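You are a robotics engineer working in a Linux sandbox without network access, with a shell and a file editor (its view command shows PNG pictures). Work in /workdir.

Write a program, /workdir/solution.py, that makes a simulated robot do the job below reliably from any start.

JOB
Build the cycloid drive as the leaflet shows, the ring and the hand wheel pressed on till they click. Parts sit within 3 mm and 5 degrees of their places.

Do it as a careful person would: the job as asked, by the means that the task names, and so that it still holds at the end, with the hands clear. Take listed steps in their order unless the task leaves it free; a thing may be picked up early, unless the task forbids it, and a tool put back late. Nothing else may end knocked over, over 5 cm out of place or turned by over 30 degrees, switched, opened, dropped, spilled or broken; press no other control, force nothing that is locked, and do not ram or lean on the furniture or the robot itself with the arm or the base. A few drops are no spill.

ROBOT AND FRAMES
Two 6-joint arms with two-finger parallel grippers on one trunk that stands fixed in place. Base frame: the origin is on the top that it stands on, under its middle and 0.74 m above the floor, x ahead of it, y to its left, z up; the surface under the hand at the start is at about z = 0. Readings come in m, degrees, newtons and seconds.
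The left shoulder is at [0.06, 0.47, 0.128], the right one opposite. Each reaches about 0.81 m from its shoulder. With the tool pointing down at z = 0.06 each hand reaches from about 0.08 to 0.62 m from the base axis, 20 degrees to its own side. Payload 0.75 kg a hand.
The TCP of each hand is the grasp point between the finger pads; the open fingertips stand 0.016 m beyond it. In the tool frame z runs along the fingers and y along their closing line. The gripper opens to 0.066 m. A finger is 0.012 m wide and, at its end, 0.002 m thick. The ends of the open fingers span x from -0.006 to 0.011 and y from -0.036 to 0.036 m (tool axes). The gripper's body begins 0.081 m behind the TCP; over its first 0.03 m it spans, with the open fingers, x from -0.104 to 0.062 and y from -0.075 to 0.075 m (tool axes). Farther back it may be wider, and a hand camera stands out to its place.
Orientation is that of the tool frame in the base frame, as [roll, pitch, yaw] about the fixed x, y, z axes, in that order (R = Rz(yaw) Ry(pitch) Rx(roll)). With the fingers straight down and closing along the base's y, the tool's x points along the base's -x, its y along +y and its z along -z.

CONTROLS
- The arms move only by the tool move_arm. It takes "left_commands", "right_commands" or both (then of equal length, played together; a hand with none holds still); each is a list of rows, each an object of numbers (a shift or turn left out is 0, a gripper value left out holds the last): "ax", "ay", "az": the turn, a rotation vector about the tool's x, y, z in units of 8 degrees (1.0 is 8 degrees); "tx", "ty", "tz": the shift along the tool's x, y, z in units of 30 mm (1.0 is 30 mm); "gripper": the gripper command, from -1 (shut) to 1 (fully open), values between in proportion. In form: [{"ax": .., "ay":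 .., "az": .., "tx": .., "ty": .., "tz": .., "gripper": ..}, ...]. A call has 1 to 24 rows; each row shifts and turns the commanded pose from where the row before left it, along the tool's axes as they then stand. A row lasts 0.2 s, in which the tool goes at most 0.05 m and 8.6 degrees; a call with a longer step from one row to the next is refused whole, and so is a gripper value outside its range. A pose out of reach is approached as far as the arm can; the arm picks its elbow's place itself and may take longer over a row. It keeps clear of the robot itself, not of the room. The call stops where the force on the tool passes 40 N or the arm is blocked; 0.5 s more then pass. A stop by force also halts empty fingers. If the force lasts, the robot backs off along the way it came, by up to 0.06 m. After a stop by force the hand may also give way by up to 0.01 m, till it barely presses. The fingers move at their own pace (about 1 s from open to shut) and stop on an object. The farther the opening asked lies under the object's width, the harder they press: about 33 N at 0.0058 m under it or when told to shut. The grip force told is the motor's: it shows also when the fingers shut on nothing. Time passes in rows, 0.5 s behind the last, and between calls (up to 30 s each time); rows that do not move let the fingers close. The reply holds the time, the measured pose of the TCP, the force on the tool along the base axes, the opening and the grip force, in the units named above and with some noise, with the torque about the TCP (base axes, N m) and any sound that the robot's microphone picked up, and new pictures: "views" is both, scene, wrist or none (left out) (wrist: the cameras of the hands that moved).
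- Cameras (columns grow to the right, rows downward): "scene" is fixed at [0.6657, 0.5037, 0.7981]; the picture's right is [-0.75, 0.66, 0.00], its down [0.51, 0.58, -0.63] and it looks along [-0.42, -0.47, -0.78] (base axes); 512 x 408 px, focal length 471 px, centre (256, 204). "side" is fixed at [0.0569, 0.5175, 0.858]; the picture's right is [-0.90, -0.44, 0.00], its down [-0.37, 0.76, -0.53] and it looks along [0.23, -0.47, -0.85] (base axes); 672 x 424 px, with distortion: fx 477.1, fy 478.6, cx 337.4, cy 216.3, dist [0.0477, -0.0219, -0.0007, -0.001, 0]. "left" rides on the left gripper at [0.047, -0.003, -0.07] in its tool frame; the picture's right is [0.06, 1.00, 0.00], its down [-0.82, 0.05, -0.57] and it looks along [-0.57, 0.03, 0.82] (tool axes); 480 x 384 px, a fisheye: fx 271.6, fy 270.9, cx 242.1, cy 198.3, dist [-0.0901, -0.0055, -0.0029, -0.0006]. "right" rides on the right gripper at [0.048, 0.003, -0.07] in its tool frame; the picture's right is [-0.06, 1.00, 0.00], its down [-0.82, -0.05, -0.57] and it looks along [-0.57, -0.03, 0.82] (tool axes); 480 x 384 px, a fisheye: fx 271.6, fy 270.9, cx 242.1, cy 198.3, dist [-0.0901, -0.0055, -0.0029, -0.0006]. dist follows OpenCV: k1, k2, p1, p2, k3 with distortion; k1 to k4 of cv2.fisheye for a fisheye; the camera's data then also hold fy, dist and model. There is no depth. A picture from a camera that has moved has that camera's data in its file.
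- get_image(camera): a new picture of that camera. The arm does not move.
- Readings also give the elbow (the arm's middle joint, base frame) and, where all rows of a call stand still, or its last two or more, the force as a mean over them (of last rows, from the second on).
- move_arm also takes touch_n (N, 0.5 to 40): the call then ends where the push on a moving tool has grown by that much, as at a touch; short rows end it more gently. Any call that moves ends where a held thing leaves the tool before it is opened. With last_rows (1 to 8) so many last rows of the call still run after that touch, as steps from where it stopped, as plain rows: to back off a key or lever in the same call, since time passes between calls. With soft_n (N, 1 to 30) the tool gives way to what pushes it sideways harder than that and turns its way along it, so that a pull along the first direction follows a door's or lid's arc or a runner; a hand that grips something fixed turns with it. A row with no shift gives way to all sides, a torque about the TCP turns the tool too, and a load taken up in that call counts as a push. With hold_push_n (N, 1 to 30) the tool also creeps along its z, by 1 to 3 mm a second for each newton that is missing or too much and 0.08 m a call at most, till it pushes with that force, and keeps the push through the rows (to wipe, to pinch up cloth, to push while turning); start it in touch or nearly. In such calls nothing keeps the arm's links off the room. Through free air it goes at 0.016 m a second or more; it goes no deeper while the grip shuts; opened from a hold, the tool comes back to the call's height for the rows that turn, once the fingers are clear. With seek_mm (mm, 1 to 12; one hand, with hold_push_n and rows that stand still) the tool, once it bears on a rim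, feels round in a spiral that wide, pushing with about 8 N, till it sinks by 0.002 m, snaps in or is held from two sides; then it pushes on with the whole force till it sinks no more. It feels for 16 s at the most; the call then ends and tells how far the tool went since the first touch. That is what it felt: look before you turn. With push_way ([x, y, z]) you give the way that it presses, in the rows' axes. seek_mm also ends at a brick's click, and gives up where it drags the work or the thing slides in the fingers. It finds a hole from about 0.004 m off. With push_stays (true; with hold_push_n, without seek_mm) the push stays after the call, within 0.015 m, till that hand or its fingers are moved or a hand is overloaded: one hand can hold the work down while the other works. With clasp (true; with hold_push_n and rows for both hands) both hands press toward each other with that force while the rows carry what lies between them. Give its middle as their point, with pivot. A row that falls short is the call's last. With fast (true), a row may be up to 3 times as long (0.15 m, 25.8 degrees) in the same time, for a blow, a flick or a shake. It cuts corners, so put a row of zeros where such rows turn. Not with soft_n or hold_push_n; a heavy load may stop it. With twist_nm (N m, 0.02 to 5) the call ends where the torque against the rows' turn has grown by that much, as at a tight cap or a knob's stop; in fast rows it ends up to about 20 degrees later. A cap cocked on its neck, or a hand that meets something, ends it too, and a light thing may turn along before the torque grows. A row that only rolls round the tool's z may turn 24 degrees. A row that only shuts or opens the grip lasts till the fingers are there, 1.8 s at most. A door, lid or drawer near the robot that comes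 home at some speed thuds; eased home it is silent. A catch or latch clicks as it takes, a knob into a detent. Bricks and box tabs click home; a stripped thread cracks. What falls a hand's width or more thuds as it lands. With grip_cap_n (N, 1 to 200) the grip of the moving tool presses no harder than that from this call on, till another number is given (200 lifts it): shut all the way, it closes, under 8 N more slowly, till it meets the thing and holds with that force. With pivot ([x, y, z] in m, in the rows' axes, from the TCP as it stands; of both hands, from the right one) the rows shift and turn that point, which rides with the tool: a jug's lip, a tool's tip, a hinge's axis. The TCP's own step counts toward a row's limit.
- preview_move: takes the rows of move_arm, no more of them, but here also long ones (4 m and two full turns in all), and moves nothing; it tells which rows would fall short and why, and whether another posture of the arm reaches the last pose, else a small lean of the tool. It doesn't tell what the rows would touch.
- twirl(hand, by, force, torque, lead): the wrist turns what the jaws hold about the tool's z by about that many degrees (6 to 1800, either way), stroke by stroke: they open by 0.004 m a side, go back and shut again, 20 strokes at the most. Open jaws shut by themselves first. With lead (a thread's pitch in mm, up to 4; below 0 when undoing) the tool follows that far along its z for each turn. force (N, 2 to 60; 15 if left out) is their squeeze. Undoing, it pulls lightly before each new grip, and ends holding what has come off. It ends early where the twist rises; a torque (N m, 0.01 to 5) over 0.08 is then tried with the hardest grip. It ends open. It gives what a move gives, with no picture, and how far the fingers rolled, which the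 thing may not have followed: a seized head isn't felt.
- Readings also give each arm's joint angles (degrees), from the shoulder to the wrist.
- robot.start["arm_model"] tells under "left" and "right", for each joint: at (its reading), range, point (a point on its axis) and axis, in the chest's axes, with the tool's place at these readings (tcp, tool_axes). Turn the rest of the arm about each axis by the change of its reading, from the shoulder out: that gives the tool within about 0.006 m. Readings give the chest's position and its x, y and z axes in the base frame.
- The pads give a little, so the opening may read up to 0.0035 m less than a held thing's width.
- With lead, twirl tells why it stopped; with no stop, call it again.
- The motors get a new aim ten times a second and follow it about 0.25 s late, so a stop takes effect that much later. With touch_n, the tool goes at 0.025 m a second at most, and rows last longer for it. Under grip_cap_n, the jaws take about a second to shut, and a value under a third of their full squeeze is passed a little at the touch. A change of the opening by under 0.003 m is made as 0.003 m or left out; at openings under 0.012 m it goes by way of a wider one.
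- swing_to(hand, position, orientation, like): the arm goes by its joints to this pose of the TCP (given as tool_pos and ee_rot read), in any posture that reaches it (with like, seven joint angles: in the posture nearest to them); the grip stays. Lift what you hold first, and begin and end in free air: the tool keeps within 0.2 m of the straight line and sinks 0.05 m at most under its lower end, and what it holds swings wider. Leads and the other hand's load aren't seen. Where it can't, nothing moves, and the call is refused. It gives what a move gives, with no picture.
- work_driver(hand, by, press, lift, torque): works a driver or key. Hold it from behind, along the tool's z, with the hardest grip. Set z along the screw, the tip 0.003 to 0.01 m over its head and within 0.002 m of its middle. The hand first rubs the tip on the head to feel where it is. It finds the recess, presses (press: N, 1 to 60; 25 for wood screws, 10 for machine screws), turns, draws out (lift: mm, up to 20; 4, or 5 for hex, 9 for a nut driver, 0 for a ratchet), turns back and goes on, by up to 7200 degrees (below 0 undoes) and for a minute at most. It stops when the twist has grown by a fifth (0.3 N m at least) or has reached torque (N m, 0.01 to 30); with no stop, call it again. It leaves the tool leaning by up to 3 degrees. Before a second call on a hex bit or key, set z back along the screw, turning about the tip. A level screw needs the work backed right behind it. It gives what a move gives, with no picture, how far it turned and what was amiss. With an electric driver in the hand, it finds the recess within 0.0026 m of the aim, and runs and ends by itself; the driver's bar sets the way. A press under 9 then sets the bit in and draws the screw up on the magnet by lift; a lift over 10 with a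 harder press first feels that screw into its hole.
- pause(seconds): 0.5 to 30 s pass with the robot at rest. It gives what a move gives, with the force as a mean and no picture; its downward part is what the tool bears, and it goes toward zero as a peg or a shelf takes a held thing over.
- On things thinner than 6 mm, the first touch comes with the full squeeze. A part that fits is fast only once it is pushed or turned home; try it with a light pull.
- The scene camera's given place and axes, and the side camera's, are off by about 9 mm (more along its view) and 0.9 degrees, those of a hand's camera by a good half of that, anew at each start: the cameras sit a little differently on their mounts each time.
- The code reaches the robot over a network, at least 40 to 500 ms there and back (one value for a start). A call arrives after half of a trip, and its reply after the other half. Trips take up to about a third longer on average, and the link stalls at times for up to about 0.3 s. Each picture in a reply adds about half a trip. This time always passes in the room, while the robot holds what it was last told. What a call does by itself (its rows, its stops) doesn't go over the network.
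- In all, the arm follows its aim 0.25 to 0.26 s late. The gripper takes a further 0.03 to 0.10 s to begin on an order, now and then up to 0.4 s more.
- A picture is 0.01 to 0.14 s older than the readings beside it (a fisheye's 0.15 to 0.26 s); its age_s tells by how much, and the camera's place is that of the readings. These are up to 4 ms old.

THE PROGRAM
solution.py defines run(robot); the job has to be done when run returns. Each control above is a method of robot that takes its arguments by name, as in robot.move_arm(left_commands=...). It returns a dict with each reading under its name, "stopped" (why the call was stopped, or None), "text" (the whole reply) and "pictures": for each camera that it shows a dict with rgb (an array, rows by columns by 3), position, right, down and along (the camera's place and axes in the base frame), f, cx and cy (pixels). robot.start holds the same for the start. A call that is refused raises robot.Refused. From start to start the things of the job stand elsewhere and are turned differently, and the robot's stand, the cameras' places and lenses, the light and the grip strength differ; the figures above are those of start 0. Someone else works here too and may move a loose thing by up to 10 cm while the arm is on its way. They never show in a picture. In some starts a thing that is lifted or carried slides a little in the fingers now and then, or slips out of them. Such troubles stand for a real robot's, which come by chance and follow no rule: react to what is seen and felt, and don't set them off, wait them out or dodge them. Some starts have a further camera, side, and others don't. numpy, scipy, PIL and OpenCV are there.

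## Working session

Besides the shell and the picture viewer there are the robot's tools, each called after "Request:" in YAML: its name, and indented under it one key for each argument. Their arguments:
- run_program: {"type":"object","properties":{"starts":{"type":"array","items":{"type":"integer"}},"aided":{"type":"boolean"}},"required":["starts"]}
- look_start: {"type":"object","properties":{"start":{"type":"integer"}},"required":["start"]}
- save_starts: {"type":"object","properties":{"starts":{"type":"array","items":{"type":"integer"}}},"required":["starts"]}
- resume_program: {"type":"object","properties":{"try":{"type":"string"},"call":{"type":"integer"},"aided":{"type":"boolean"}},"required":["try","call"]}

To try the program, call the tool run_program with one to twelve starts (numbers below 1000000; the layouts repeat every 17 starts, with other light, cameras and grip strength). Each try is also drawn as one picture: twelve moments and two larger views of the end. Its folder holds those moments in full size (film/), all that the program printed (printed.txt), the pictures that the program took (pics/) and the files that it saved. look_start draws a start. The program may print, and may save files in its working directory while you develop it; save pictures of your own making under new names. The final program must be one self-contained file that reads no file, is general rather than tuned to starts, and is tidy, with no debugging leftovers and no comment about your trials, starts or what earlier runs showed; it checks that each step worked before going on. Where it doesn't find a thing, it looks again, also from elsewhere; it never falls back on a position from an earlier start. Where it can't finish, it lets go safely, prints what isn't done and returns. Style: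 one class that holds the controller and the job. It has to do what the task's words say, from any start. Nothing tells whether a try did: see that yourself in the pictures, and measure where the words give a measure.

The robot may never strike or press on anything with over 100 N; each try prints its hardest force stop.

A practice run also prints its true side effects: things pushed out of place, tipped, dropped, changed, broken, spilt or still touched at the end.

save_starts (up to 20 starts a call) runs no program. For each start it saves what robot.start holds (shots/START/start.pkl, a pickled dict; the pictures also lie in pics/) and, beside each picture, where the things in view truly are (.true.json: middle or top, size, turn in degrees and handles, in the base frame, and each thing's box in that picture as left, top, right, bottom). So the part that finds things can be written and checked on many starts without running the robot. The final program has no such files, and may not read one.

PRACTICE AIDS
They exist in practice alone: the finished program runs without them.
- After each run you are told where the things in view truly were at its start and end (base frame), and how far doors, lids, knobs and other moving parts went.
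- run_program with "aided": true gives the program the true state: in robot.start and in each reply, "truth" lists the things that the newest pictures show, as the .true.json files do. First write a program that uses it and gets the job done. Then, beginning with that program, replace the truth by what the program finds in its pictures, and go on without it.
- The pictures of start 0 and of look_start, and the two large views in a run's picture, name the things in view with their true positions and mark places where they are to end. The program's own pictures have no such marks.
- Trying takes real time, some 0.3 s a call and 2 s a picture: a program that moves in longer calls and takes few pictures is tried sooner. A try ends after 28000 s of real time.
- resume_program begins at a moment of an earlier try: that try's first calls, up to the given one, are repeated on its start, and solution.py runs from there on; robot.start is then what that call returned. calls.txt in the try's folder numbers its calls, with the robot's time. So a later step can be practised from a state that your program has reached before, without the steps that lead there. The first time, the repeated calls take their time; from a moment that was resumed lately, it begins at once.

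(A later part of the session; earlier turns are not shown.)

```bash
cd /workdir; sed -n 1,300p dev/p3_class.py
```

```text
class Trouble(Exception):
    """A step did not work out; the text says how."""


class CycloidBuilder:
    """The controller of both arms and the job."""

    def __init__(self, robot):
        self.robot = robot
        self.arms = []
        for i, hand in enumerate(HANDS):
            start = read_pose(robot.start, hand)
            self.arms.append(Record(
                name=hand, terms=slice(i * ARM_TERMS, (i + 1) * ARM_TERMS), command=start, held=None, parked=False,
                mount=inv(start) @ view_of(robot.start['pictures'][hand]).T, calibrated=False, anchored=False,
                lead=np.zeros((6, 2)), lead_doubt=np.array([np.diag([b / 4, b / 4]) ** 2 for b in DEAD_BAND])))
        self.clicked = False    # whether the part that is being put in has clicked
        self.note(robot.start)
        # The unknowns of the calibration: both arms' terms, then x, y and yaw of each mark.
        self.first_guess = np.zeros(2 * ARM_TERMS)
        self.first_doubt = np.tile(ARM_DOUBT, 2)
        self.terms = self.first_guess.copy()
        self.doubt = np.diag(self.first_doubt ** 2)
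        self.sightings = []
        self.leaflet = None
        self.base = None
        self.loose = []         # parts on the table
        self.rests = []         # the stands from which parts were taken
        self.built = []         # parts on the base, with their poses in its frame
        self.flops = []         # the arms and leans of the last tries to take a part, if they failed
        self.surveys = 0
        self.ready = self.base_lost = self.upset = False

    # ------------------------------------------------------------ calibration

    def tool(self, arm, q=None):
        """The true pose of the tool at these joint readings."""
        q = arm.q if q is None else q
        return chain(arm.name, q + misreading(arm.name, q) @ self.terms[arm.terms][:12])[0]

    def mount(self, arm):
        return arm.mount @ twist(self.terms[arm.terms][12:])

    def aim(self, arm, T):
        """The joint readings at which the tool truly has this pose."""
        q = joints_for(arm.name, T)
        return q - misreading(arm.name, q - self.terms[arm.terms][:6]) @ self.terms[arm.terms][:12]

    def new_mark(self, T, height, level_doubt, yaw_doubt):
        """Adds a thing that stands still near T to the unknowns."""
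        mark = Record(terms=slice(len(self.terms), len(self.terms) + 3), height=height)
        place, doubt = [T[0, 3], T[1, 3], yaw_of(T)], np.array([level_doubt, level_doubt, yaw_doubt])
        self.terms, self.first_guess = np.r_[self.terms, place], np.r_[self.first_guess, place]
        self.first_doubt = np.r_[self.first_doubt, doubt]
        self.doubt = np.pad(self.doubt, (0, 3))
        self.doubt[mark.terms, mark.terms] = np.diag(doubt ** 2)
        return mark

    def expect(self, arm, q, mark):
        """Pose of a mark (None: the tool) in the camera's frame, and how it depends on the unknowns."""
        errors = misreading(arm.name, q)
        q = q + errors @ self.terms[arm.terms][:12]
        tool = chain(arm.name, q)[0]
        camera = tool @ self.mount(arm)
        T = tool if mark is None else flat(*self.terms[mark.terms], mark.height)
        J = np.zeros((6, len(self.terms)))
        own, axes = J[:, arm.terms], camera[:3, :3]
        own[:3, 12:15], own[3:, 15:] = -axes, -axes
        own[:3, 15:] = -np.cross(axes.T, T[:3, 3] - camera[:3, 3]).T
        if mark is not None:
            own[:, :12] = -joint_effects(arm.name, q, T[:3, 3]) @ errors
            J[[0, 1, 5], mark.terms] = np.eye(3)
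        return inv(camera) @ T, np.kron(np.eye(2), T[:3, :3].T) @ J

    def learn(self, view, mark, fit, rounds=1, unturned=False):
        """Adds a fit to the sightings; if unturned, without what it says about the thing's yaw."""
        doubt = spread(0.1, 0.1, 0.08, 0.08) if mark is None else UNMODELLED + unturned * spread(0.5, 2, 1, 1000)
        self.sightings.append((view.arm, view.q, mark, sighting(fit, doubt)))
        if unturned:
            self.sightings[-1][3].T = fit.T @ flat(yaw=self.terms[mark.terms][2] - yaw_of(view.T @ fit.T))
            self.sightings[-1][3].rest *= 0
        self.solve(rounds)
        self.place_view(view)

    def solve(self, rounds):
        """Solves for all unknowns from all sightings, giving little weight to those that disagree."""
        for _ in range(rounds):
            rows, misses = [], []
            for arm, q, mark, seen in self.sightings:
                T, J = self.expect(arm, q, mark)
                miss = seen.root @ untwist(inv(seen.T) @ T) + seen.rest
                weight = 1 / np.sqrt(1 + miss @ miss / 20) if seen.settled else 1
                rows.append(weight * seen.root @ J)
                misses.append(weight * miss)
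                seen.settled = True
            J, stiffness = np.vstack(rows), 1 / self.first_doubt ** 2
            self.doubt = np.linalg.inv(J.T @ J + np.diag(stiffness))
            self.terms -= self.doubt @ (J.T @ np.concatenate(misses) + stiffness * (self.terms - self.first_guess))

    def place_view(self, view):
        view.mount = self.mount(view.arm)
        view.T = self.tool(view.arm, view.q) @ view.mount
        return view

    def calibrate_mount(self, arm):
        """Finds where the camera sits on the hand from the outline of the open fingers."""
        view = self.look(arm)
        edges, guess = finger_edges(view.gap), inv(view.mount)
        shifts = lattice(*[np.arange(-13.5, 14, 1.5) * MM] * 3)
        guess = guess @ pose(shifts[edge_scores(view, edges, guess, shifts, 2.5).argmax()])
        fit = fit_pose(view, lambda T: edges, guess, spread(5, 5, 0.6, 0.6), (10, 6, 4, 3, 2, 2))
        if fit is None or fit.share < 0.6:
            raise Trouble(f'the {arm.name} camera does not show its fingers clearly')
        self.learn(view, None, fit, rounds=3)

    def calibrate(self, arm):
        """Looks at the base from many sides, which shows how the arm's joints are misread."""
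        tours = zip(np.linspace(-150, 150, 9), (0, 18, -18) * 3, (0.19, 0.16, 0.22) * 3)
        good = 0
        for roll, side, distance in sorted(tours, key=lambda tour: tour[0] * -np.sign(arm.q[5] + 1e-9)):
            viewpoint = self.viewpoint(arm, self.base.T[:3, 3], distance, roll * DEG, side * DEG)
            if viewpoint.cost < np.inf:
                self.travel(arm, viewpoint.T, FULL_GAP)
                good += self.see_base(self.look(arm))
        if good < 4:
            raise Trouble(f'the {arm.name} camera hardly sees the base')
        arm.calibrated = True

    # ------------------------------------------------------------ moving

    def note(self, reply):
        for arm in self.arms:
            arm.q = joints_for(arm.name, read_pose(reply, arm.name))
            arm.gap, arm.joints = reply[arm.name + '_finger_gap'], reply[arm.name + '_joint angles']
        heard = ''.join(line for line in reply.get('text', '').split('\n') if line.startswith('heard'))
        self.clicked |= 'snap' in heard or 'click' in heard

    def send(self, arm, rows, **options):
        try:
            reply = self.robot.move_arm(**{arm.name + '_commands': rows}, **options)
        except self.robot.Refused as refusal:
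            raise Trouble(f'a move was refused: {refusal}')
        self.note(reply)
        if reply['stopped']:
            self.lose_track(arm)
        return reply

    def lose_track(self, arm):
        """After the robot has moved its own aim, counts it from where the arm stands."""
        arm.command, arm.anchored = chain(arm.name, arm.q)[0], False

    def anchor(self, arm):
        """Gives the robot its aim outright, in free air: rows only shift it, and their errors add up."""
        T = chain(arm.name, arm.q + friction(arm.name, arm.q)[:, 0])[0]
        turn = Rotation.from_matrix(T[:3, :3]).as_euler('xyz', degrees=True)
        try:
            reply = self.robot.swing_to(hand=arm.name, position=T[:3, 3].tolist(), orientation=turn.tolist(),
                                        like=list(arm.joints))
        except self.robot.Refused:
            return
        self.note(reply)
        arm.command, arm.anchored = T, not reply['stopped']

    def drive(self, arm, goals, speed=0.04, gap=None, free=True):
        """Moves through joint goals. The command leads each joint by its friction, then eases off so
        that nothing creeps. What the joints miss in free air corrects the lead."""
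        path, ways = [arm.q], []
        for goal in goals:
            poses = [chain(arm.name, q)[0] for q in np.linspace(path[-1], goal, 5)]
            steps = np.array([untwist(inv(A) @ B) for A, B in zip(poses, poses[1:])]).reshape(4, 2, 3)
            count = int((4 * np.linalg.norm(steps, axis=2) / [speed, 7.5 * DEG]).max()) + 1
            shares = np.arange(1, count + 1) / count
            shares = np.r_[shares[:-1], 1 - 0.3 / count, 1] if count > 2 else shares
            change = goal - path[-1]
            path += list(path[-1] + shares[:, None] * change)
            ways += [np.sign(change) * (abs(change) > 0.04 * DEG)] * len(shares)
        bias, band = np.array([friction(arm.name, q) + arm.lead for q in path[1:]]).transpose(2, 0, 1)
        commands = path[1:] + bias + ways * band
        commands[:-1] += (np.diff(path, axis=0)[:-1] / 0.2 * LAG).clip(-DEG, DEG)
        commands = list(commands)
        commands += [commands[-1], commands[-1], path[-1] + bias[-1]]
        rows = []
        for q in commands:
            start, end = arm.command, chain(arm.name, q)[0]
            step = untwist(inv(start) @ end)
            count = int(max(np.linalg.norm(step[:3]) / 0.048, np.linalg.norm(step[3:]) / (8.4 * DEG))) + 1
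            poses = [start @ twist(step * i / count) for i in range(count + 1)]
            rows += [row_between(A, B) for A, B in zip(poses, poses[1:])]
            arm.command = end
        if gap is not None:
            rows[0]['gripper'] = min(2 * gap / FULL_GAP - 1, 1.)
        for i in range(0, len(rows), 24):
            reply = self.send(arm, rows[i:i + 24])
            if reply['stopped']:
                raise Trouble(f'the {arm.name} arm was stopped: {reply["stopped"]}')
        if free and arm.anchored:
            self.adapt_lead(arm, ways[-1], path[-1] - arm.q, np.linalg.norm(path[-1] - path[0]))

    def adapt_lead(self, arm, ways, misses, travelled):
        for lead, doubt, way, miss, usual in zip(arm.lead, arm.lead_doubt, ways, misses, DEAD_BAND):
            doubt += np.eye(2) * (usual * (0.02 + 0.15 * min(travelled, 1))) ** 2
            if way:
                gain = doubt @ [1, way] / ([1, way] @ doubt @ [1, way] + (DEG * (0.14 + min(travelled, 0.3))) ** 2)
                lead[:] = (lead + gain * miss).clip(-0.6 * usual, 0.6 * usual)
                doubt -= np.outer(gain, [1, way] @ doubt)

    def nearest(self, arm, T, point, height=0.):
        """Joints that bring a point of the tool to its place at pose T, and what it misses now. The heavy
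        joints can't make small steps well: where it will do they stay, and the wrist makes up for them."""
        goal = self.aim(arm, T)
        effects = joint_effects(arm.name, joints_for(arm.name, T), carry(T, point))
        miss = effects @ (goal - arm.q)
        for staying in ([0, 1, 2], [0, 2], [0]):
            change = np.zeros(6)
            change[staying] = (arm.q - goal)[staying]
            change[3:] = -np.linalg.solve(effects[[0, 1, 5], 3:], (effects @ change)[[0, 1, 5]])
            left = effects @ change
            if abs(left[2]) < max(0.8 * height, 0.5 * MM) and np.linalg.norm(left[3:]) < 0.6 * DEG:
                return goal + change, miss
        return goal, miss

    def settle(self, arm, T, point=TIP, level=0.5 * MM, height=1.2 * MM, tries=12):
        """Brings a point of the tool to its place at pose T. Each try lands a little off, by chance,
        so the longer it takes, the less closely it has to land."""
        for slack in 1 + 0.13 * np.arange(tries):
            goal, miss = self.nearest(arm, T, point, height)
            if max(np.hypot(*miss[:2]) / level, abs(miss[2]) / height, np.linalg.norm(miss[3:]) / DEG) < slack:
                return
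            self.drive(arm, [goal], speed=0.015)

    def grip(self, arm, gap, force=200):
        self.send(arm, [{'gripper': min(2 * gap / FULL_GAP - 1, 1.)}], grip_cap_n=force)

    def summit(self):
        """The height of what is built so far."""
        return max([PIN_TOP * MM] + [top_of(part.kind, part.seat) for part in self.built])

    def assembly(self):
        """The kinds and poses of the base and its parts, from the bottom up."""
        return [(BASE, self.base.T)] + [(part.kind, self.base.T @ part.seat) for part in self.built]

    def on_base(self, place):
        return (abs(carry(inv(self.base.T), [*place, 0])[:2]) < 0.062).all()

    def clearance(self, arm, T, gap, spared=()):
        """The least room round the hand and its load at this pose, less a margin for the bulky part."""
        fine = finger_points(gap)
        if arm.held:
            rim = np.c_[round_of(10, arm.held.kind.radius * MM), np.zeros(10)]
            fine = np.vstack([fine, carry(arm.held.in_hand, rim)])
        waist, lean = joints_for(arm.name, T)[:2]
        elbow = SHOULDER[arm.name] + about_z(waist) @ about_y(lean)[:, 2] * UPPER_ARM[2]
        points = np.vstack([elbow, carry(T, HAND_BULK), carry(T, fine)])
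        margin = np.r_[np.full(1 + len(HAND_BULK), 0.012), np.zeros(len(fine))]
        room = np.minimum(np.where(margin > 0, points[:, 2], 1.), ASIDE - abs(points[:, 1]))
        room = np.minimum(room, (np.linalg.norm(points[:, None] - POST[:, :3], axis=2) - POST[:, 3]).min(1))
        if self.leaflet is not None:
            distances = behind_leaflet(carry(inv(self.leaflet), points))
            room = np.min([room, distances.max(1) - 0.004, -distances[:, 1]], 0)
        posts = [(*SHOULDER[hand][:2], 0.068, 0.18) for hand in HANDS]
        posts += [(*thing.T[:2, 3], thing.kind.radius * MM, top_of(thing.kind, thing.T))
                  for thing in self.loose if not any(thing is other for other in spared)]
        if self.base is not None:
            outside = (abs(carry(inv(self.base.T), points)[:, :2]) - 0.062).max(1)
            off_base = np.minimum(np.maximum(outside, points[:, 2] - PLATE * MM), np.maximum(
                np.linalg.norm(points[:, :2] - self.base.T[:2, 3], axis=1) - 0.055, points[:, 2] - self.summit()))
            working = any(self.base is other for other in spared)
            room = np.minimum(room, np.where(working & (margin == 0), 1., off_base))
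        posts = np.array(posts)
        beside = np.linalg.norm(points[:, None, :2] - posts[:, :2], axis=2) - posts[:, 2]
        return (np.minimum(room, np.maximum(beside, points[:, 2:] - posts[:, 3]).min(1)) - margin).min()

    def strain(self, arm, T, gap, spared=(), least=0.001):
        """What a pose costs: infinite if it is out of reach or hits something, else the less the roomier."""
        stretch = np.linalg.norm(wrist_of(arm.name, T))
        if stretch > REACH:
            return np.inf
        q = self.aim(arm, T)
        slack = np.minimum(q - JOINT_LOW, JOINT_HIGH - q).min()
        room = self.clearance(arm, T, gap, spared) - least if slack > 0 else 0
        if room <= 0:
            return np.inf
        return (3 * ramp(stretch, REACH - 0.035, REACH) ** 2 + 2 * ramp(-slack, -12 * DEG, 0)
                + 6 * ramp(-room, -0.015, 0) ** 2 + ramp(-room, -0.04, 0))

    def aloft(self, arm, q, height, radius):
        """The joints with the tool at least that high and drawn in to that distance from the shoulder."""
        T = self.tool(arm, q)
        T[2, 3] = max(T[2, 3], height)
        wrist = wrist_of(arm.name, T)
        radius = min(radius, np.sqrt(max((REACH - 0.005) ** 2 - wrist[2] ** 2, 0.04)))
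        T[:2, 3] -= wrist[:2] * max(0, 1 - radius / np.hypot(*wrist[:2]))
        return self.aim(arm, T)

    def travel(self, arm, T, gap=None):
        """Takes the hand through free air to a pose, with the other arm out of the way."""
        for other in self.arms:
            if other is not arm:
```

```bash
cd /workdir; sed -n 300,530p dev/p3_class.py
```

```text
            if other is not arm:
                self.park(other)
        arm.parked = False
        self.fly(arm, self.aim(arm, T), gap)

    def fly(self, arm, goal, gap=None):
        def room(q):
            return self.clearance(arm, self.tool(arm, q), max(arm.gap, gap or 0))

        enough = min(room(arm.q), room(goal), 0.02 if arm.calibrated else 0.04) - 0.003
        routes = [[goal]] + [[self.aloft(arm, q, height, radius) for q in (arm.q, goal)] + [goal]
                             for radius, height in product((1, 0.4, 0.3), (0.12, 0.2, 0.3))]
        rooms = []
        for route in routes:
            rooms.append(min(room(q) for a, b in zip([arm.q] + route, route) for q in np.linspace(a, b, 14)))
            if rooms[-1] >= enough:
                break
        self.drive(arm, routes[int(np.argmax(rooms))], 0.022 if arm.held else 0.04, gap)
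        self.anchor(arm)

    def station(self, arm, bearing, radius, height, lean):
        """A pose high over the table, at a bearing from straight ahead toward the other arm."""
        yaw = bearing * (1 if arm.name == 'right' else -1)
        return flat(*SHOULDER[arm.name][:2], yaw) @ pose((radius, 0, height), (0, -lean, 0)) @ DOWN

    def park(self, arm):
        if not arm.parked:
            self.fly(arm, self.aim(arm, self.station(arm, 0, 0.24, 0.22, 0)))
            arm.parked = True

    def viewpoint(self, arm, target, distance, roll, side=0.):
        """A safe pose with about this roll of the hand, from which the camera has the target in plain sight."""
        to_target = target - SHOULDER[arm.name]
        sight = self.mount(arm)[:3, 3] + distance * np.array([-0.26, 0, 0.966])
        best = Record(cost=np.inf, arm=arm)
        for lean, turn in product(np.arange(-10, 51, 10) * DEG, (0, -20 * DEG, 20 * DEG)):
            T = (pose(target, (0, 0, np.arctan2(to_target[1], to_target[0]))) @ pose(turn=(side, -lean, 0))
                 @ DOWN @ flat(yaw=roll + turn) @ pose(-sight))
            cost = self.strain(arm, T, FULL_GAP, least=0.01 if arm.calibrated else 0.025) + 2 * abs(lean) + 2 * abs(turn)
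            if cost < best.cost:
                best.cost, best.T = cost, T
        return best

    # ------------------------------------------------------------ seeing

    def look(self, arm):
        reply = self.send(arm, [{'tx': 0.}], views='wrist')
        view = view_of(reply['pictures'][arm.name])
        view.hand, view.arm, view.q, view.gap = arm.name, arm, arm.q, arm.gap
        return self.place_view(view)

    def look_round(self, target, distance):
        """Gives views of a place from three sides, one by one, with whichever arm is better placed."""
        for roll, side in ((0, 0), (110, 15), (-110, -15)):
            options = [self.viewpoint(arm, target, distance, roll * DEG, side * DEG) for arm in self.arms]
            best = min(options, key=lambda option: option.cost + 2 * option.arm.parked)
            if best.cost < np.inf:
                self.travel(best.arm, best.T, FULL_GAP)
                yield self.look(best.arm)

    def outline(self, view, thing):
        """The outline of a thing in a view, less what the base, its parts and the part in the hand hide."""
        shape, others = thing.kind.shape, []
        if thing is self.base:
            shape = shape + SHAFT_END * any(part.kind is CAM for part in self.built)
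            others = [(part.kind.shape, part.seat, True) for part in self.built]
        elif thing.place != 'table':
            shape, base = whole(thing.kind) if thing.place == 'fallen' else shape, inv(view.T) @ self.base.T
            others = [(part.kind.shape, base @ part.seat, False) for part in self.built if part is not thing]
            others.append((BASE.shape, base, False))
        if view.arm.held and view.arm.held is not thing:
            others.append((view.arm.held.kind.shape, inv(view.mount) @ view.arm.held.in_hand, False))
        return outline_in(view, shape, others)

    def measure(self, view, thing, least=0.55):
        """Refines the pose of a thing that stands where its mark has it. Tells whether it was there."""
        if thing.place == 'fallen':
            return self.follow([view], thing, spread(1.5, 1.5, 3, 3), 6) > 0.45
        guess, J = self.expect(view.arm, view.q, thing.mark)
        doubt = J @ self.doubt @ J.T + UNMODELLED
        unsure = np.sqrt(np.trace(doubt[:3, :3]) + doubt[5, 5] * (thing.kind.radius * MM) ** 2)
        span = np.clip(2 * unsure * view.f[0] / np.linalg.norm(guess[:3, 3]), 4, 16)
        fit = fit_pose(view, self.outline(view, thing), guess, doubt, np.geomspace(span, 2, 5))
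        return self.accept(view, thing, fit, thing.mark, least)

    def accept(self, view, thing, fit, mark, least=0.55):
        if fit is None or fit.share < least:
            return False
        self.learn(view, mark, fit, rounds=1 if view.arm.calibrated else 4)
        thing.mark, thing.T = mark, turned_like(view.T @ fit.T, thing.T, thing.kind.period)
        return True

    def follow(self, views, thing, doubt, span):
        """Refines the pose of a fallen part, view by view. Gives the mean share of its edges found."""
        shares = []
        for view in views:
            fit = fit_pose(view, self.outline(view, thing), inv(view.T) @ thing.T, doubt, np.geomspace(span, 2, 4))
            shares.append(fit.share if fit else 0.4)
            if shares[-1] > 0.4:
                thing.T = view.T @ fit.T
                doubt = np.linalg.inv(np.linalg.inv(doubt) + fit.root.T @ fit.root) + spread(0.7, 0.7, 1, 1)
        return np.mean(shares)

    def recognise(self, view, thing, x, y):
        """The best fit of a thing near a place, however it is turned."""
        kind, outline = thing.kind, self.outline(view, thing)
        period = TURN / 4 if kind is BASE else kind.period
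        count = int(period * kind.radius / 4.5) + 1
        guess = inv(view.T) @ flat(x, y, yaw_of(thing.T), thing.foot)
        found = search(view, outline, guess, 12 * MM, (np.arange(count) - count // 2) * period / count)
        found = found[:8 if kind.name == 'cam' else 1]
        if kind is BASE:
            found = [T @ flat(yaw=i * period) for T in found for i in range(4)]
        doubt = spread(4, 1.5, 0.4, 20 if period else 0.1) if view.arm.calibrated else spread(8, 12, 4, 8)
        span = max(4, (3 if view.arm.calibrated else 7) * MM * view.f[0] / np.linalg.norm(guess[:3, 3]))
        fits = [fit_pose(view, outline, T, doubt, np.geomspace(span, 2, 6)) for T in found]
        return max(filter(None, fits), key=lambda fit: fit.share, default=None)

    def candidates(self, view, kind, area, known=()):
        """The loose parts of a kind that a view shows within an area, or where known ones were, best first."""
        places = [row for row in spots([view], kind, area, self.leaflet)[:8] if row[0] > 0.5]
        found = []
        for score, x, y, foot in [(*row, kind.lies * MM) for row in places] + [(1, *t.T[:2, 3], t.foot) for t in known]:
            if self.on_base((x, y)):
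                continue
            thing = Record(kind=kind, place='table', T=flat(x, y), foot=foot)
            fit = self.recognise(view, thing, x, y)
            if fit and fit.share > 0.55:
                thing.T = view.T @ fit.T
                thing.foot = kind.lies * MM * (thing.T[2, 3] > kind.lies * MM / 2)
                found.append(Record(thing=thing, view=view, fit=fit, score=score * fit.share))
        found.sort(key=lambda seen: -seen.fit.share)
        return [seen for i, seen in enumerate(found) if all(apart(seen.thing.T, other.thing.T) > 0.014 for other in found[:i])]

    def restock(self, view, kind, near):
        """Updates the loose parts of a kind round a place from a view. Gives those that it shows."""
        shown = []
        close = [thing for thing in self.loose if thing.kind is kind and apart(thing.T, near) < 0.014]
        for seen in self.candidates(view, kind, near[:2, 3] + [[-0.13], [0.13]], close):
            known = [thing for thing in self.loose if thing.kind is kind and apart(thing.T, seen.thing.T) < 0.014]
            thing = known[0] if known else seen.thing
            if seen.fit.share > (0.6 if known else 0.7):
                thing.foot = seen.thing.foot
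                self.accept(view, thing, seen.fit, self.new_mark(seen.thing.T, thing.foot, 0.05, 0.3))
                self.loose += [] if known else [thing]
                shown.append(thing)
        return shown

    def see_base(self, view, anew=False):
        """Updates the base's pose from a view. Anew: it may have shifted since it was last seen."""
        base = self.base
        if anew:
            base.mark = self.new_mark(base.T, 0., 3 * MM, 2 * DEG)
        if self.measure(view, base):
            return True
        for _, x, y in base_spots(view, base.T[:2, 3] + [[-0.13], [0.13]], self.leaflet)[:2]:
            fit = self.recognise(view, base, x, y)
            if fit and fit.share > 0.65:
                return self.accept(view, base, fit, self.new_mark(view.T @ fit.T, 0., 0.05, 0.3))
        return bool(self.built) and self.measure(view, base, 0.45)      # parts on it make its pins hard to see

    def survey(self, arm):
        """Pictures of the arm's half of the table from high up; each time with the hand turned another way."""
        roll = flat(yaw=(0, 50, -50)[self.surveys // 2 % 3] * DEG)
        self.surveys += 1
        views = []
        for bearing, radius, lean in STATIONS:
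            T = self.station(arm, bearing * DEG, radius, 0.25, lean * DEG)
            self.travel(arm, T @ roll if self.strain(arm, T @ roll, FULL_GAP, least=0.02) < np.inf else T, FULL_GAP)
            views.append(self.look(arm))
        return views

    def find_base(self, views):
        if self.base is None:
            self.base = Record(kind=BASE, place='table', T=flat(1, 0), foot=0.)
        found = [(*row, view) for view in views for row in base_spots(view, TABLE, self.leaflet)[:2]]
        found.sort(key=lambda row: -row[0])
        fits = [(self.recognise(view, self.base, x, y), view) for _, x, y, view in found[:5]]
        fits = sorted((entry for entry in fits if entry[0]), key=lambda entry: -entry[0].good.sum() * entry[0].share)
        for fit, view in fits:
            if self.accept(view, self.base, fit, self.new_mark(view.T @ fit.T, 0., 0.1, 0.3)):
                return
        raise Trouble('the base is not in sight')

    def regain_base(self):
        """Looks for the base round its last place, then all over the table."""
        if not any(self.see_base(view, anew=True) for view in self.look_round(self.base.T[:3, 3], 0.26)):
            self.find_base([view for arm in self.arms for view in self.survey(arm)])
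        self.base_lost = False

    def take_stock(self, views):
        """Lists the loose parts that the views show. Those seen by both arms tie the arms' frames together."""
        self.loose = []
        for kind in PARTS:
            groups = []
            for seen in (seen for view in views for seen in self.candidates(self.place_view(view), kind, TABLE)):
                group = next((group for group in groups if apart(group[0].thing.T, seen.thing.T) < 0.02), None)
                groups.append([seen]) if group is None else group.append(seen)
            groups.sort(key=lambda group: -sum(seen.score ** 3 for seen in group))
            for group in groups[:len(self.seats(kind))]:
                group.sort(key=lambda seen: seen.score)
                thing = group[-1].thing
                mark = self.new_mark(thing.T, thing.foot, 0.05, 0.3)
                for seen in group:
                    if seen.score > 0.7:
                        self.learn(seen.view, mark, seen.fit, rounds=0, unturned=True)
                thing.mark = mark
                self.loose.append(thing)
        self.solve(2)
        for thing in self.loose + [self.base]:
            thing.T = flat(*self.terms[thing.mark.terms], thing.foot)

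    def get_ready(self):
        for arm in self.arms:
            self.anchor(arm)
            self.calibrate_mount(arm)
        views = [view for arm in self.arms for view in self.survey(arm)]
        self.leaflet = find_leaflet(views)
        self.find_base(views)
        for arm in self.arms[::-1]:
            self.calibrate(arm)
        self.leaflet = find_leaflet([self.place_view(view) for view in views])
        self.take_stock(views)
        self.ready = True
```

```bash
cd /workdir; sed -n 1,320p dev/p4_job.py
```

```text
    # ------------------------------------------------------------ planning

    def seats(self, kind):
        """The free places for this kind of part, in the base's frame."""
        x, z = np.array(kind.seat) * MM
        places = [flat(px * MM, py * MM, 0, z) for px, py in PINS] if kind is ROLLER else [flat(x, 0, 0, z)]
        return [seat for seat in places
                if all(part.kind is not kind or apart(part.seat, seat) > 0.01 for part in self.built)]

    def effort(self, arm, kind, T, spared):
        """What it costs to take or leave a part with the tool at T, coming from above."""
        cost = self.strain(arm, T, open_gap(kind), spared)
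        return cost if cost == np.inf else cost + self.strain(arm, raised(T, 0.048), open_gap(kind), spared)

    def transfer(self, things, targets, spared=(), leans=LEANS):
        """The cheapest way for one arm to take one of the things, all of a kind, to one of the poses."""
        kind, best = things[0].kind, Record(cost=np.inf)
        yaws = np.array(kind.holds)[:, 3]
        turns = yaws[:, None] - yaws
        misfit = np.where(abs(wrap(turns, kind.period)) < 1e-3, 0, np.inf) if kind.period else 0 * turns
        for lean, arm in product(leans, self.arms):
            extra = (lean / (10 * DEG)) ** 2 + unsuited(kind, lean) + 0.5 * arm.parked
            extra += 1.5 * self.flops.count((arm.name, lean))
            if extra >= best.cost:
                continue
            grasps = [grasp(hold, lean) for hold in kind.holds]
            takes = np.array([[self.effort(arm, kind, thing.T @ G, [thing]) for G in grasps] for thing in things])
            if takes.min() == np.inf:
                continue
            puts = np.array([[self.effort(arm, kind, T @ G, [*things, *spared]) for G in grasps] for T in targets])
            total = extra + takes.min(0)[:, None] + puts.min(0) + misfit
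            take, put = np.unravel_index(total.argmin(), total.shape)
            if total[take, put] < best.cost:
                best = Record(cost=total[take, put], arm=arm, lean=lean, grasp=grasps[take], gap=open_gap(kind),
                              thing=things[takes[:, take].argmin()], target=targets[puts[:, put].argmin()])
        return best

    def free_spots(self, kind, spared=()):
        """Bare places on the table between the arms, the roomiest and best reached first."""
        xy = lattice(np.arange(0.1, 0.45, 0.02), np.arange(-0.24, 0.241, 0.02))
        points = np.c_[xy, np.zeros(len(xy))]
        rooms = [np.linalg.norm(xy - thing.T[:2, 3], axis=1) - thing.kind.radius * MM
                 for thing in self.loose + self.rests if not any(thing is other for other in spared)]
        rooms += [np.linalg.norm((abs(carry(inv(self.base.T), points)[:, :2]) - 0.062).clip(0), axis=1),
                  behind_leaflet(carry(inv(self.leaflet), points)).max(1) - 0.05, np.hypot(*xy.T) - 0.1]
        room = np.min(rooms, 0) - kind.radius * MM
        far = np.max([np.linalg.norm(xy - SHOULDER[hand][:2], axis=1) for hand in HANDS], 0)
        order = np.argsort(far.clip(0.53) - room.clip(0, 0.03) + 0.1 * abs(xy[:, 0] - 0.24))
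        return [xy[i] for i in order if room[i] > 0.008]

    def ferry(self, things, targets):
        """A first leg to a place on the table from where the part can be taken on to one of the poses."""
        kind, best = things[0].kind, Record(cost=np.inf)
        for count, spot in enumerate(self.free_spots(kind, things)[:30]):
            for yaw in np.arange(3) / 3 * kind.period if kind.period else [0]:
                stop = Record(kind=kind, T=flat(*spot, yaw))
                second = self.transfer([stop], targets, [self.base, *things])
                if second.cost < best.cost:
                    first = self.transfer(things, [stop.T], leans=np.r_[LEANS, STEEP_LEANS])
                    first.cost += second.cost
                    best = min(best, first, key=lambda plan: plan.cost)
            if best.cost < 3 + count:
                break
        return best

    def best_target(self, arm, targets, spared=()):
        """Of the poses, and those that look the same, the one to which the held part is best brought."""
        kind = arm.held.kind
        turns = np.arange(0, TURN - 1e-6, kind.period or TURN / 36)
        options = [T @ flat(yaw=turn) for T in targets for turn in turns]
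        tools = [T @ inv(arm.held.in_hand) for T in options]
        costs = [self.effort(arm, kind, T, spared) + 0.2 * abs(joints_for(arm.name, T)[5] - arm.q[5]) for T in tools]
        return options[np.argmin(costs)] if min(costs) < np.inf else None

    # ------------------------------------------------------------ taking a part

    def pick(self, plan):
        """Takes a part as planned. Tells whether it did; if the part has moved, a new plan is needed."""
        arm, thing, kind = plan.arm, plan.thing, plan.thing.kind
        planned = thing.T
        above = top_of(kind, planned) - carry(planned @ plan.grasp, TIP)[2]
        self.travel(arm, raised(planned @ plan.grasp, max(above + 0.03, 0.045)), FULL_GAP)
        if thing.place == 'table' and not self.still_there(arm, thing, plan.grasp):
            return False
        self.grip(arm, plan.gap)
        if not self.thread(arm, lambda: raised(thing.T @ plan.grasp, above), TIP, kind.leeway * MM,
                           lambda: self.measure(self.look(arm), thing), PECKS[:8]):
            self.rise(arm, 0.04)
            return False
        self.settle(arm, thing.T @ plan.grasp, level=1.1 * MM, height=0.8 * MM, tries=4)
        self.measure(self.look(arm), thing)
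        self.grip(arm, 0)
        thing.in_hand = inv(self.tool(arm)) @ thing.T
        thing.in_hand[1, 3] -= carry(thing.in_hand @ plan.grasp, TIP)[1]
        arm.held = thing
        self.forget(thing)
        if thing.foot:
            self.rests.append(Record(kind=kind, T=thing.T))
        self.check_grip(arm)
        self.check_hold(self.look(arm))
        self.rise(arm, 0.045)
        return True

    def still_there(self, arm, thing, hold):
        """Whether a loose part is still fit to be taken by this hold. If it is gone, looks round for it."""
        kind, before = thing.kind, thing.T
        if any(thing is other for other in self.restock(self.look(arm), kind, before)):
            return (abs(wrap(yaw_of(thing.T) - yaw_of(before))) < 25 * DEG
                    and self.effort(arm, kind, thing.T @ hold, [thing]) < np.inf)
        self.forget(thing)
        known = len(self.loose)
        for view in self.look_round(before[:3, 3], 0.26):
            self.restock(view, kind, before)
            if len(self.loose) > known:
                break
        return False

    def forget(self, thing):
        self.loose = [other for other in self.loose if other is not thing]

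    def rise(self, arm, height):
        T = self.tool(arm)
        self.drive(arm, [self.aim(arm, raised(T, share * height)) for share in (0.3, 1)], speed=0.012, free=False)

    def gripped(self, arm):
        return abs(arm.gap - (arm.held.kind.width - 1) * MM) < 3.5 * MM

    def check_grip(self, arm):
        if not self.gripped(arm):
            raise Trouble(f'the {arm.held.kind.name} is not held as it should be')

    def check_hold(self, view):
        """Measures how the part sits between the fingers, where it may have slid. Tells whether it is seen."""
        thing, to_camera = view.arm.held, inv(view.mount)
        outline = outline_in(view, whole(thing.kind))
        doubt = spread(0.8, 0.8, 1.5, 2 if thing.kind.period else 0.1)
        fits = [fit_pose(view, outline, to_camera @ thing.in_hand, doubt, (7, 5, 3, 2, 2))]
        if not fits[0] or fits[0].share < 0.75:
            slid = []
            for swing in np.arange(-24, 25, 4) * DEG:
                T = to_camera @ pose(TIP, (0, swing, 0)) @ pose(-TIP) @ thing.in_hand
                shifts = lattice(np.arange(-6, 7) * MM, [0], np.arange(-4, 9) * MM) @ (view.mount @ T)[:3, :3]
                edges = outline(T)
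                if len(edges) >= 14:
                    scores = edge_scores(view, edges, T, shifts, 1.5)
                    slid.append((scores.max(), T @ pose(shifts[scores.argmax()])))
            for _, T in sorted(slid, key=lambda entry: -entry[0])[:3]:
                fits.append(fit_pose(view, outline, T, doubt, (5, 3, 2, 2)))
        fit = max(filter(None, fits), key=lambda fit: fit.share + 0.12 * (fit is fits[0]), default=None)
        return self.accept_hold(view, fit)

    def accept_hold(self, view, fit):
        if fit is None or fit.share < 0.55:
            return False
        view.arm.held.in_hand = view.mount @ fit.T
        return True

    # ------------------------------------------------------------ putting a part down

    def holding(self, arm, T):
        """The tool's pose that has the held part at T."""
        return T @ inv(arm.held.in_hand)

    def lower(self, arm, T, point, push, speed=0.003):
        """Lowers a point of the tool in steps to its place at pose T, or till it bears on something.
        Tells how high over that place it stays."""
        def height():
            return (carry(self.tool(arm), point) - carry(T, point))[2]

        aim = height()
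        while True:
            aim = max(aim - 0.009, -push)
            self.drive(arm, [self.nearest(arm, raised(T, aim), point)[0]], speed, free=False)
            if aim == -push or height() > aim + 0.009:
                return height()

    def thread(self, arm, mouth, point, leeway, watch, pecks):
        """Brings a point of the tool down past a tight place, at which mouth() gives the tool's pose.
        Before each try, watch() measures things anew. Tells whether it went in.

        An arm that bears on a rim slides away from its shoulder, so it comes down on the near side."""
        pushes = PUSHES[:1] if arm.held and arm.held.kind in ON_SHAFT else PUSHES
        for count, (x, y) in enumerate(pecks):
            near = about_z(arm.q[0])[:, 0] * -1.5 * MM
            self.settle(arm, pose(near + (x, y, 0.004)) @ mouth(), point, 2.5 * leeway, 2 * MM)
            if not watch():
                return False
            self.settle(arm, pose(near + (x, y, 0.003)) @ mouth(), point, leeway, 1.5 * MM)
            for push, sunk, share in pushes:
                height = self.lower(arm, pose(share * near + (x, y, 0)) @ mouth(), point, push, 0.0011)
                if height < -(sunk if arm.held else 0.0027):
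                    return True
            self.rise(arm, 0.005 - min(height, 0))
            if count % 4 == 3:
                self.anchor(arm)
        return False

    def let_go(self, arm):
        thing = arm.held
        thing.T = self.tool(arm) @ thing.in_hand
        self.drive(arm, [arm.q], free=False)
        arm.held = None
        for _ in range(3):
            self.grip(arm, open_gap(thing.kind))
            self.rise(arm, 0.05)
            self.grip(arm, FULL_GAP)
            if arm.gap > FULL_GAP - 4 * MM:
                break
            self.rise(arm, -0.046)      # the part hangs on the spread fingers
        return thing

    def set_down(self, arm, wish=None):
        """Stands the held part on a bare place of the table, if it can at the pose wished for. A part that
        was taken lying is turned as upright as the table lets the hand, and tips onto its foot from there."""
        thing, kind = arm.held, arm.held.kind
        self.check_grip(arm)
        self.check_hold(self.look(arm))
        swing = pose(TIP, (0, np.sign(thing.in_hand[0, 2]) * 2 * DEG, 0)) @ pose(-TIP)
        while carry(inv(thing.in_hand), HAND_BULK)[:, 2].min() < 0.016 and thing.in_hand[2, 2] > -0.95:
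            thing.in_hand = swing @ thing.in_hand
        T = self.place_for(arm, wish)
        if T is None:       # it can't be stood up, so it is put down as it lies
            thing.in_hand = inv(grasp(kind.holds[0], 0))
            T = self.place_for(arm, None)
        if T is None:
            raise Trouble(f'there is no place to put the {kind.name} down')
        self.travel(arm, self.holding(arm, raised(T, 0.04)))
        self.check_grip(arm)
        self.settle(arm, self.holding(arm, raised(T, 0.01)), level=2 * MM, height=2 * MM)
        self.lower(arm, self.holding(arm, T), thing.in_hand[:3, 3], 0.004)
        self.list_as_loose(self.let_go(arm), 0.)

    def place_for(self, arm, wish):
        yaw = yaw_of(self.tool(arm) @ arm.held.in_hand)
        places = ([] if wish is None else [wish]) + [flat(*spot, yaw) for spot in self.free_spots(arm.held.kind)[:80]]
        return next((T for T in (self.best_target(arm, [place]) for place in places) if T is not None), None)

    def list_as_loose(self, thing, foot):
        thing.place, thing.foot, thing.T = 'table', foot, flat(*thing.T[:2, 3], yaw_of(thing.T), foot)
        self.loose.append(thing)

    # ------------------------------------------------------------ putting a part in

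    def check_base(self, view, anew=True):
        if not self.see_base(view, anew):
            self.base_lost = True
            raise Trouble('the base is not where it was')

    def watch(self, arm, anew=False):
        """Measures the held part and the base in one picture."""
        view = self.look(arm)
        self.check_grip(arm)
        self.check_hold(view)
        self.check_base(view, anew)
        return True

    def insert(self, arm):
        """Takes the held part to a free seat and leaves it there."""
        kind = arm.held.kind
        for _ in range(4):
            base = self.base.T
            target = self.best_target(arm, [base @ seat for seat in self.seats(kind)], [self.base])
            if target is None:
                raise Trouble(f'the {kind.name} can\'t reach its seat as it is held')
            seat, tool = inv(base) @ target, self.holding(arm, target)
            self.travel(arm, raised(tool, self.summit() + 0.012 - seat[2, 3]))
            self.watch(arm, anew=True)
            change = inv(tool) @ self.holding(arm, self.base.T @ seat)
            if np.linalg.norm(change[:3, 3]) < 0.008 and np.linalg.norm(untwist(change)[3:]) < 6 * DEG:
                break
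        pecks = PECKS[:3] if kind is WHEEL else PECKS       # a wheel that misses swings round in the fingers
        for height, shift, leeway in kind.gates:
            gate = pose((shift * MM, 0, height * MM - seat[2, 3])) @ seat
            if not self.thread(arm, lambda: self.holding(arm, self.base.T @ gate), arm.held.in_hand[:3, 3],
                               leeway * MM, lambda: self.watch(arm), pecks):
                raise Trouble(f'the {kind.name} does not go on')
        if kind not in ON_SHAFT:        # those slide down by themselves
            self.lower(arm, self.holding(arm, self.base.T @ seat), arm.held.in_hand[:3, 3], 0.003)
        self.enter(self.let_go(arm), seat)

    def enter(self, part, seat):
        """Counts a part as built; it has yet to be checked."""
        part.place, part.seat, part.checked = 'base', seat, False
        self.built.append(part)

    def inspect(self, view, part):
        """A part's pose relative to its seat, or None if the view doesn't show it there."""
        seat = inv(view.T) @ self.base.T @ part.seat
        doubt = spread(0.8, 1, 0.7, 6 if part.kind.period else 0.1)
        fit = fit_pose(view, self.outline(view, part), seat, doubt, (6, 4, 3, 2, 2))
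        seen = fit and fit.share > (0.45 if part.kind is WHEEL else 0.58)
        return inv(seat) @ fit.T if seen and in_place(part.kind, inv(seat) @ fit.T) else None

    def check_seat(self, part):
        """How high a part lies over its seat and how it is turned, or None unless two views show it there."""
        arm = next((arm for arm in self.arms if not arm.parked), self.arms[0])
        found = []
        for views in ([self.look(arm)], self.look_round(self.base.T[:3, 3], 0.19)):
            for view in views:
                T = self.inspect(view, part) if self.see_base(view, anew=True) else None
                found += [] if T is None else [(T[2, 3], yaw_of(T))]
                if len(found) == 2:
                    height, turn = np.mean(found, 0)
                    return Record(height=height, turn=turn)
        return None

    def press(self, arm):
        """Pushes straight down, harder and harder, till something clicks."""
        for force in (6, 11, 16, 21, 26, 31):
            levers = joint_effects(arm.name, arm.q, carry(chain(arm.name, arm.q)[0], TIP))[2]
            self.drive(arm, [arm.q - force * levers / STIFFNESS], speed=0.004, free=False)
            self.send(arm, [{'tx': 0.}])
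            if self.clicked:
                break
        self.drive(arm, [arm.q], free=False)

    def reach_over_base(self, kind, holds, gap):
        """Brings the open fingers of the better placed arm to one of the holds, given in the base's frame.
        Fingers in line with the shoulder are preferred, as they turn nothing when the arm slides."""
```

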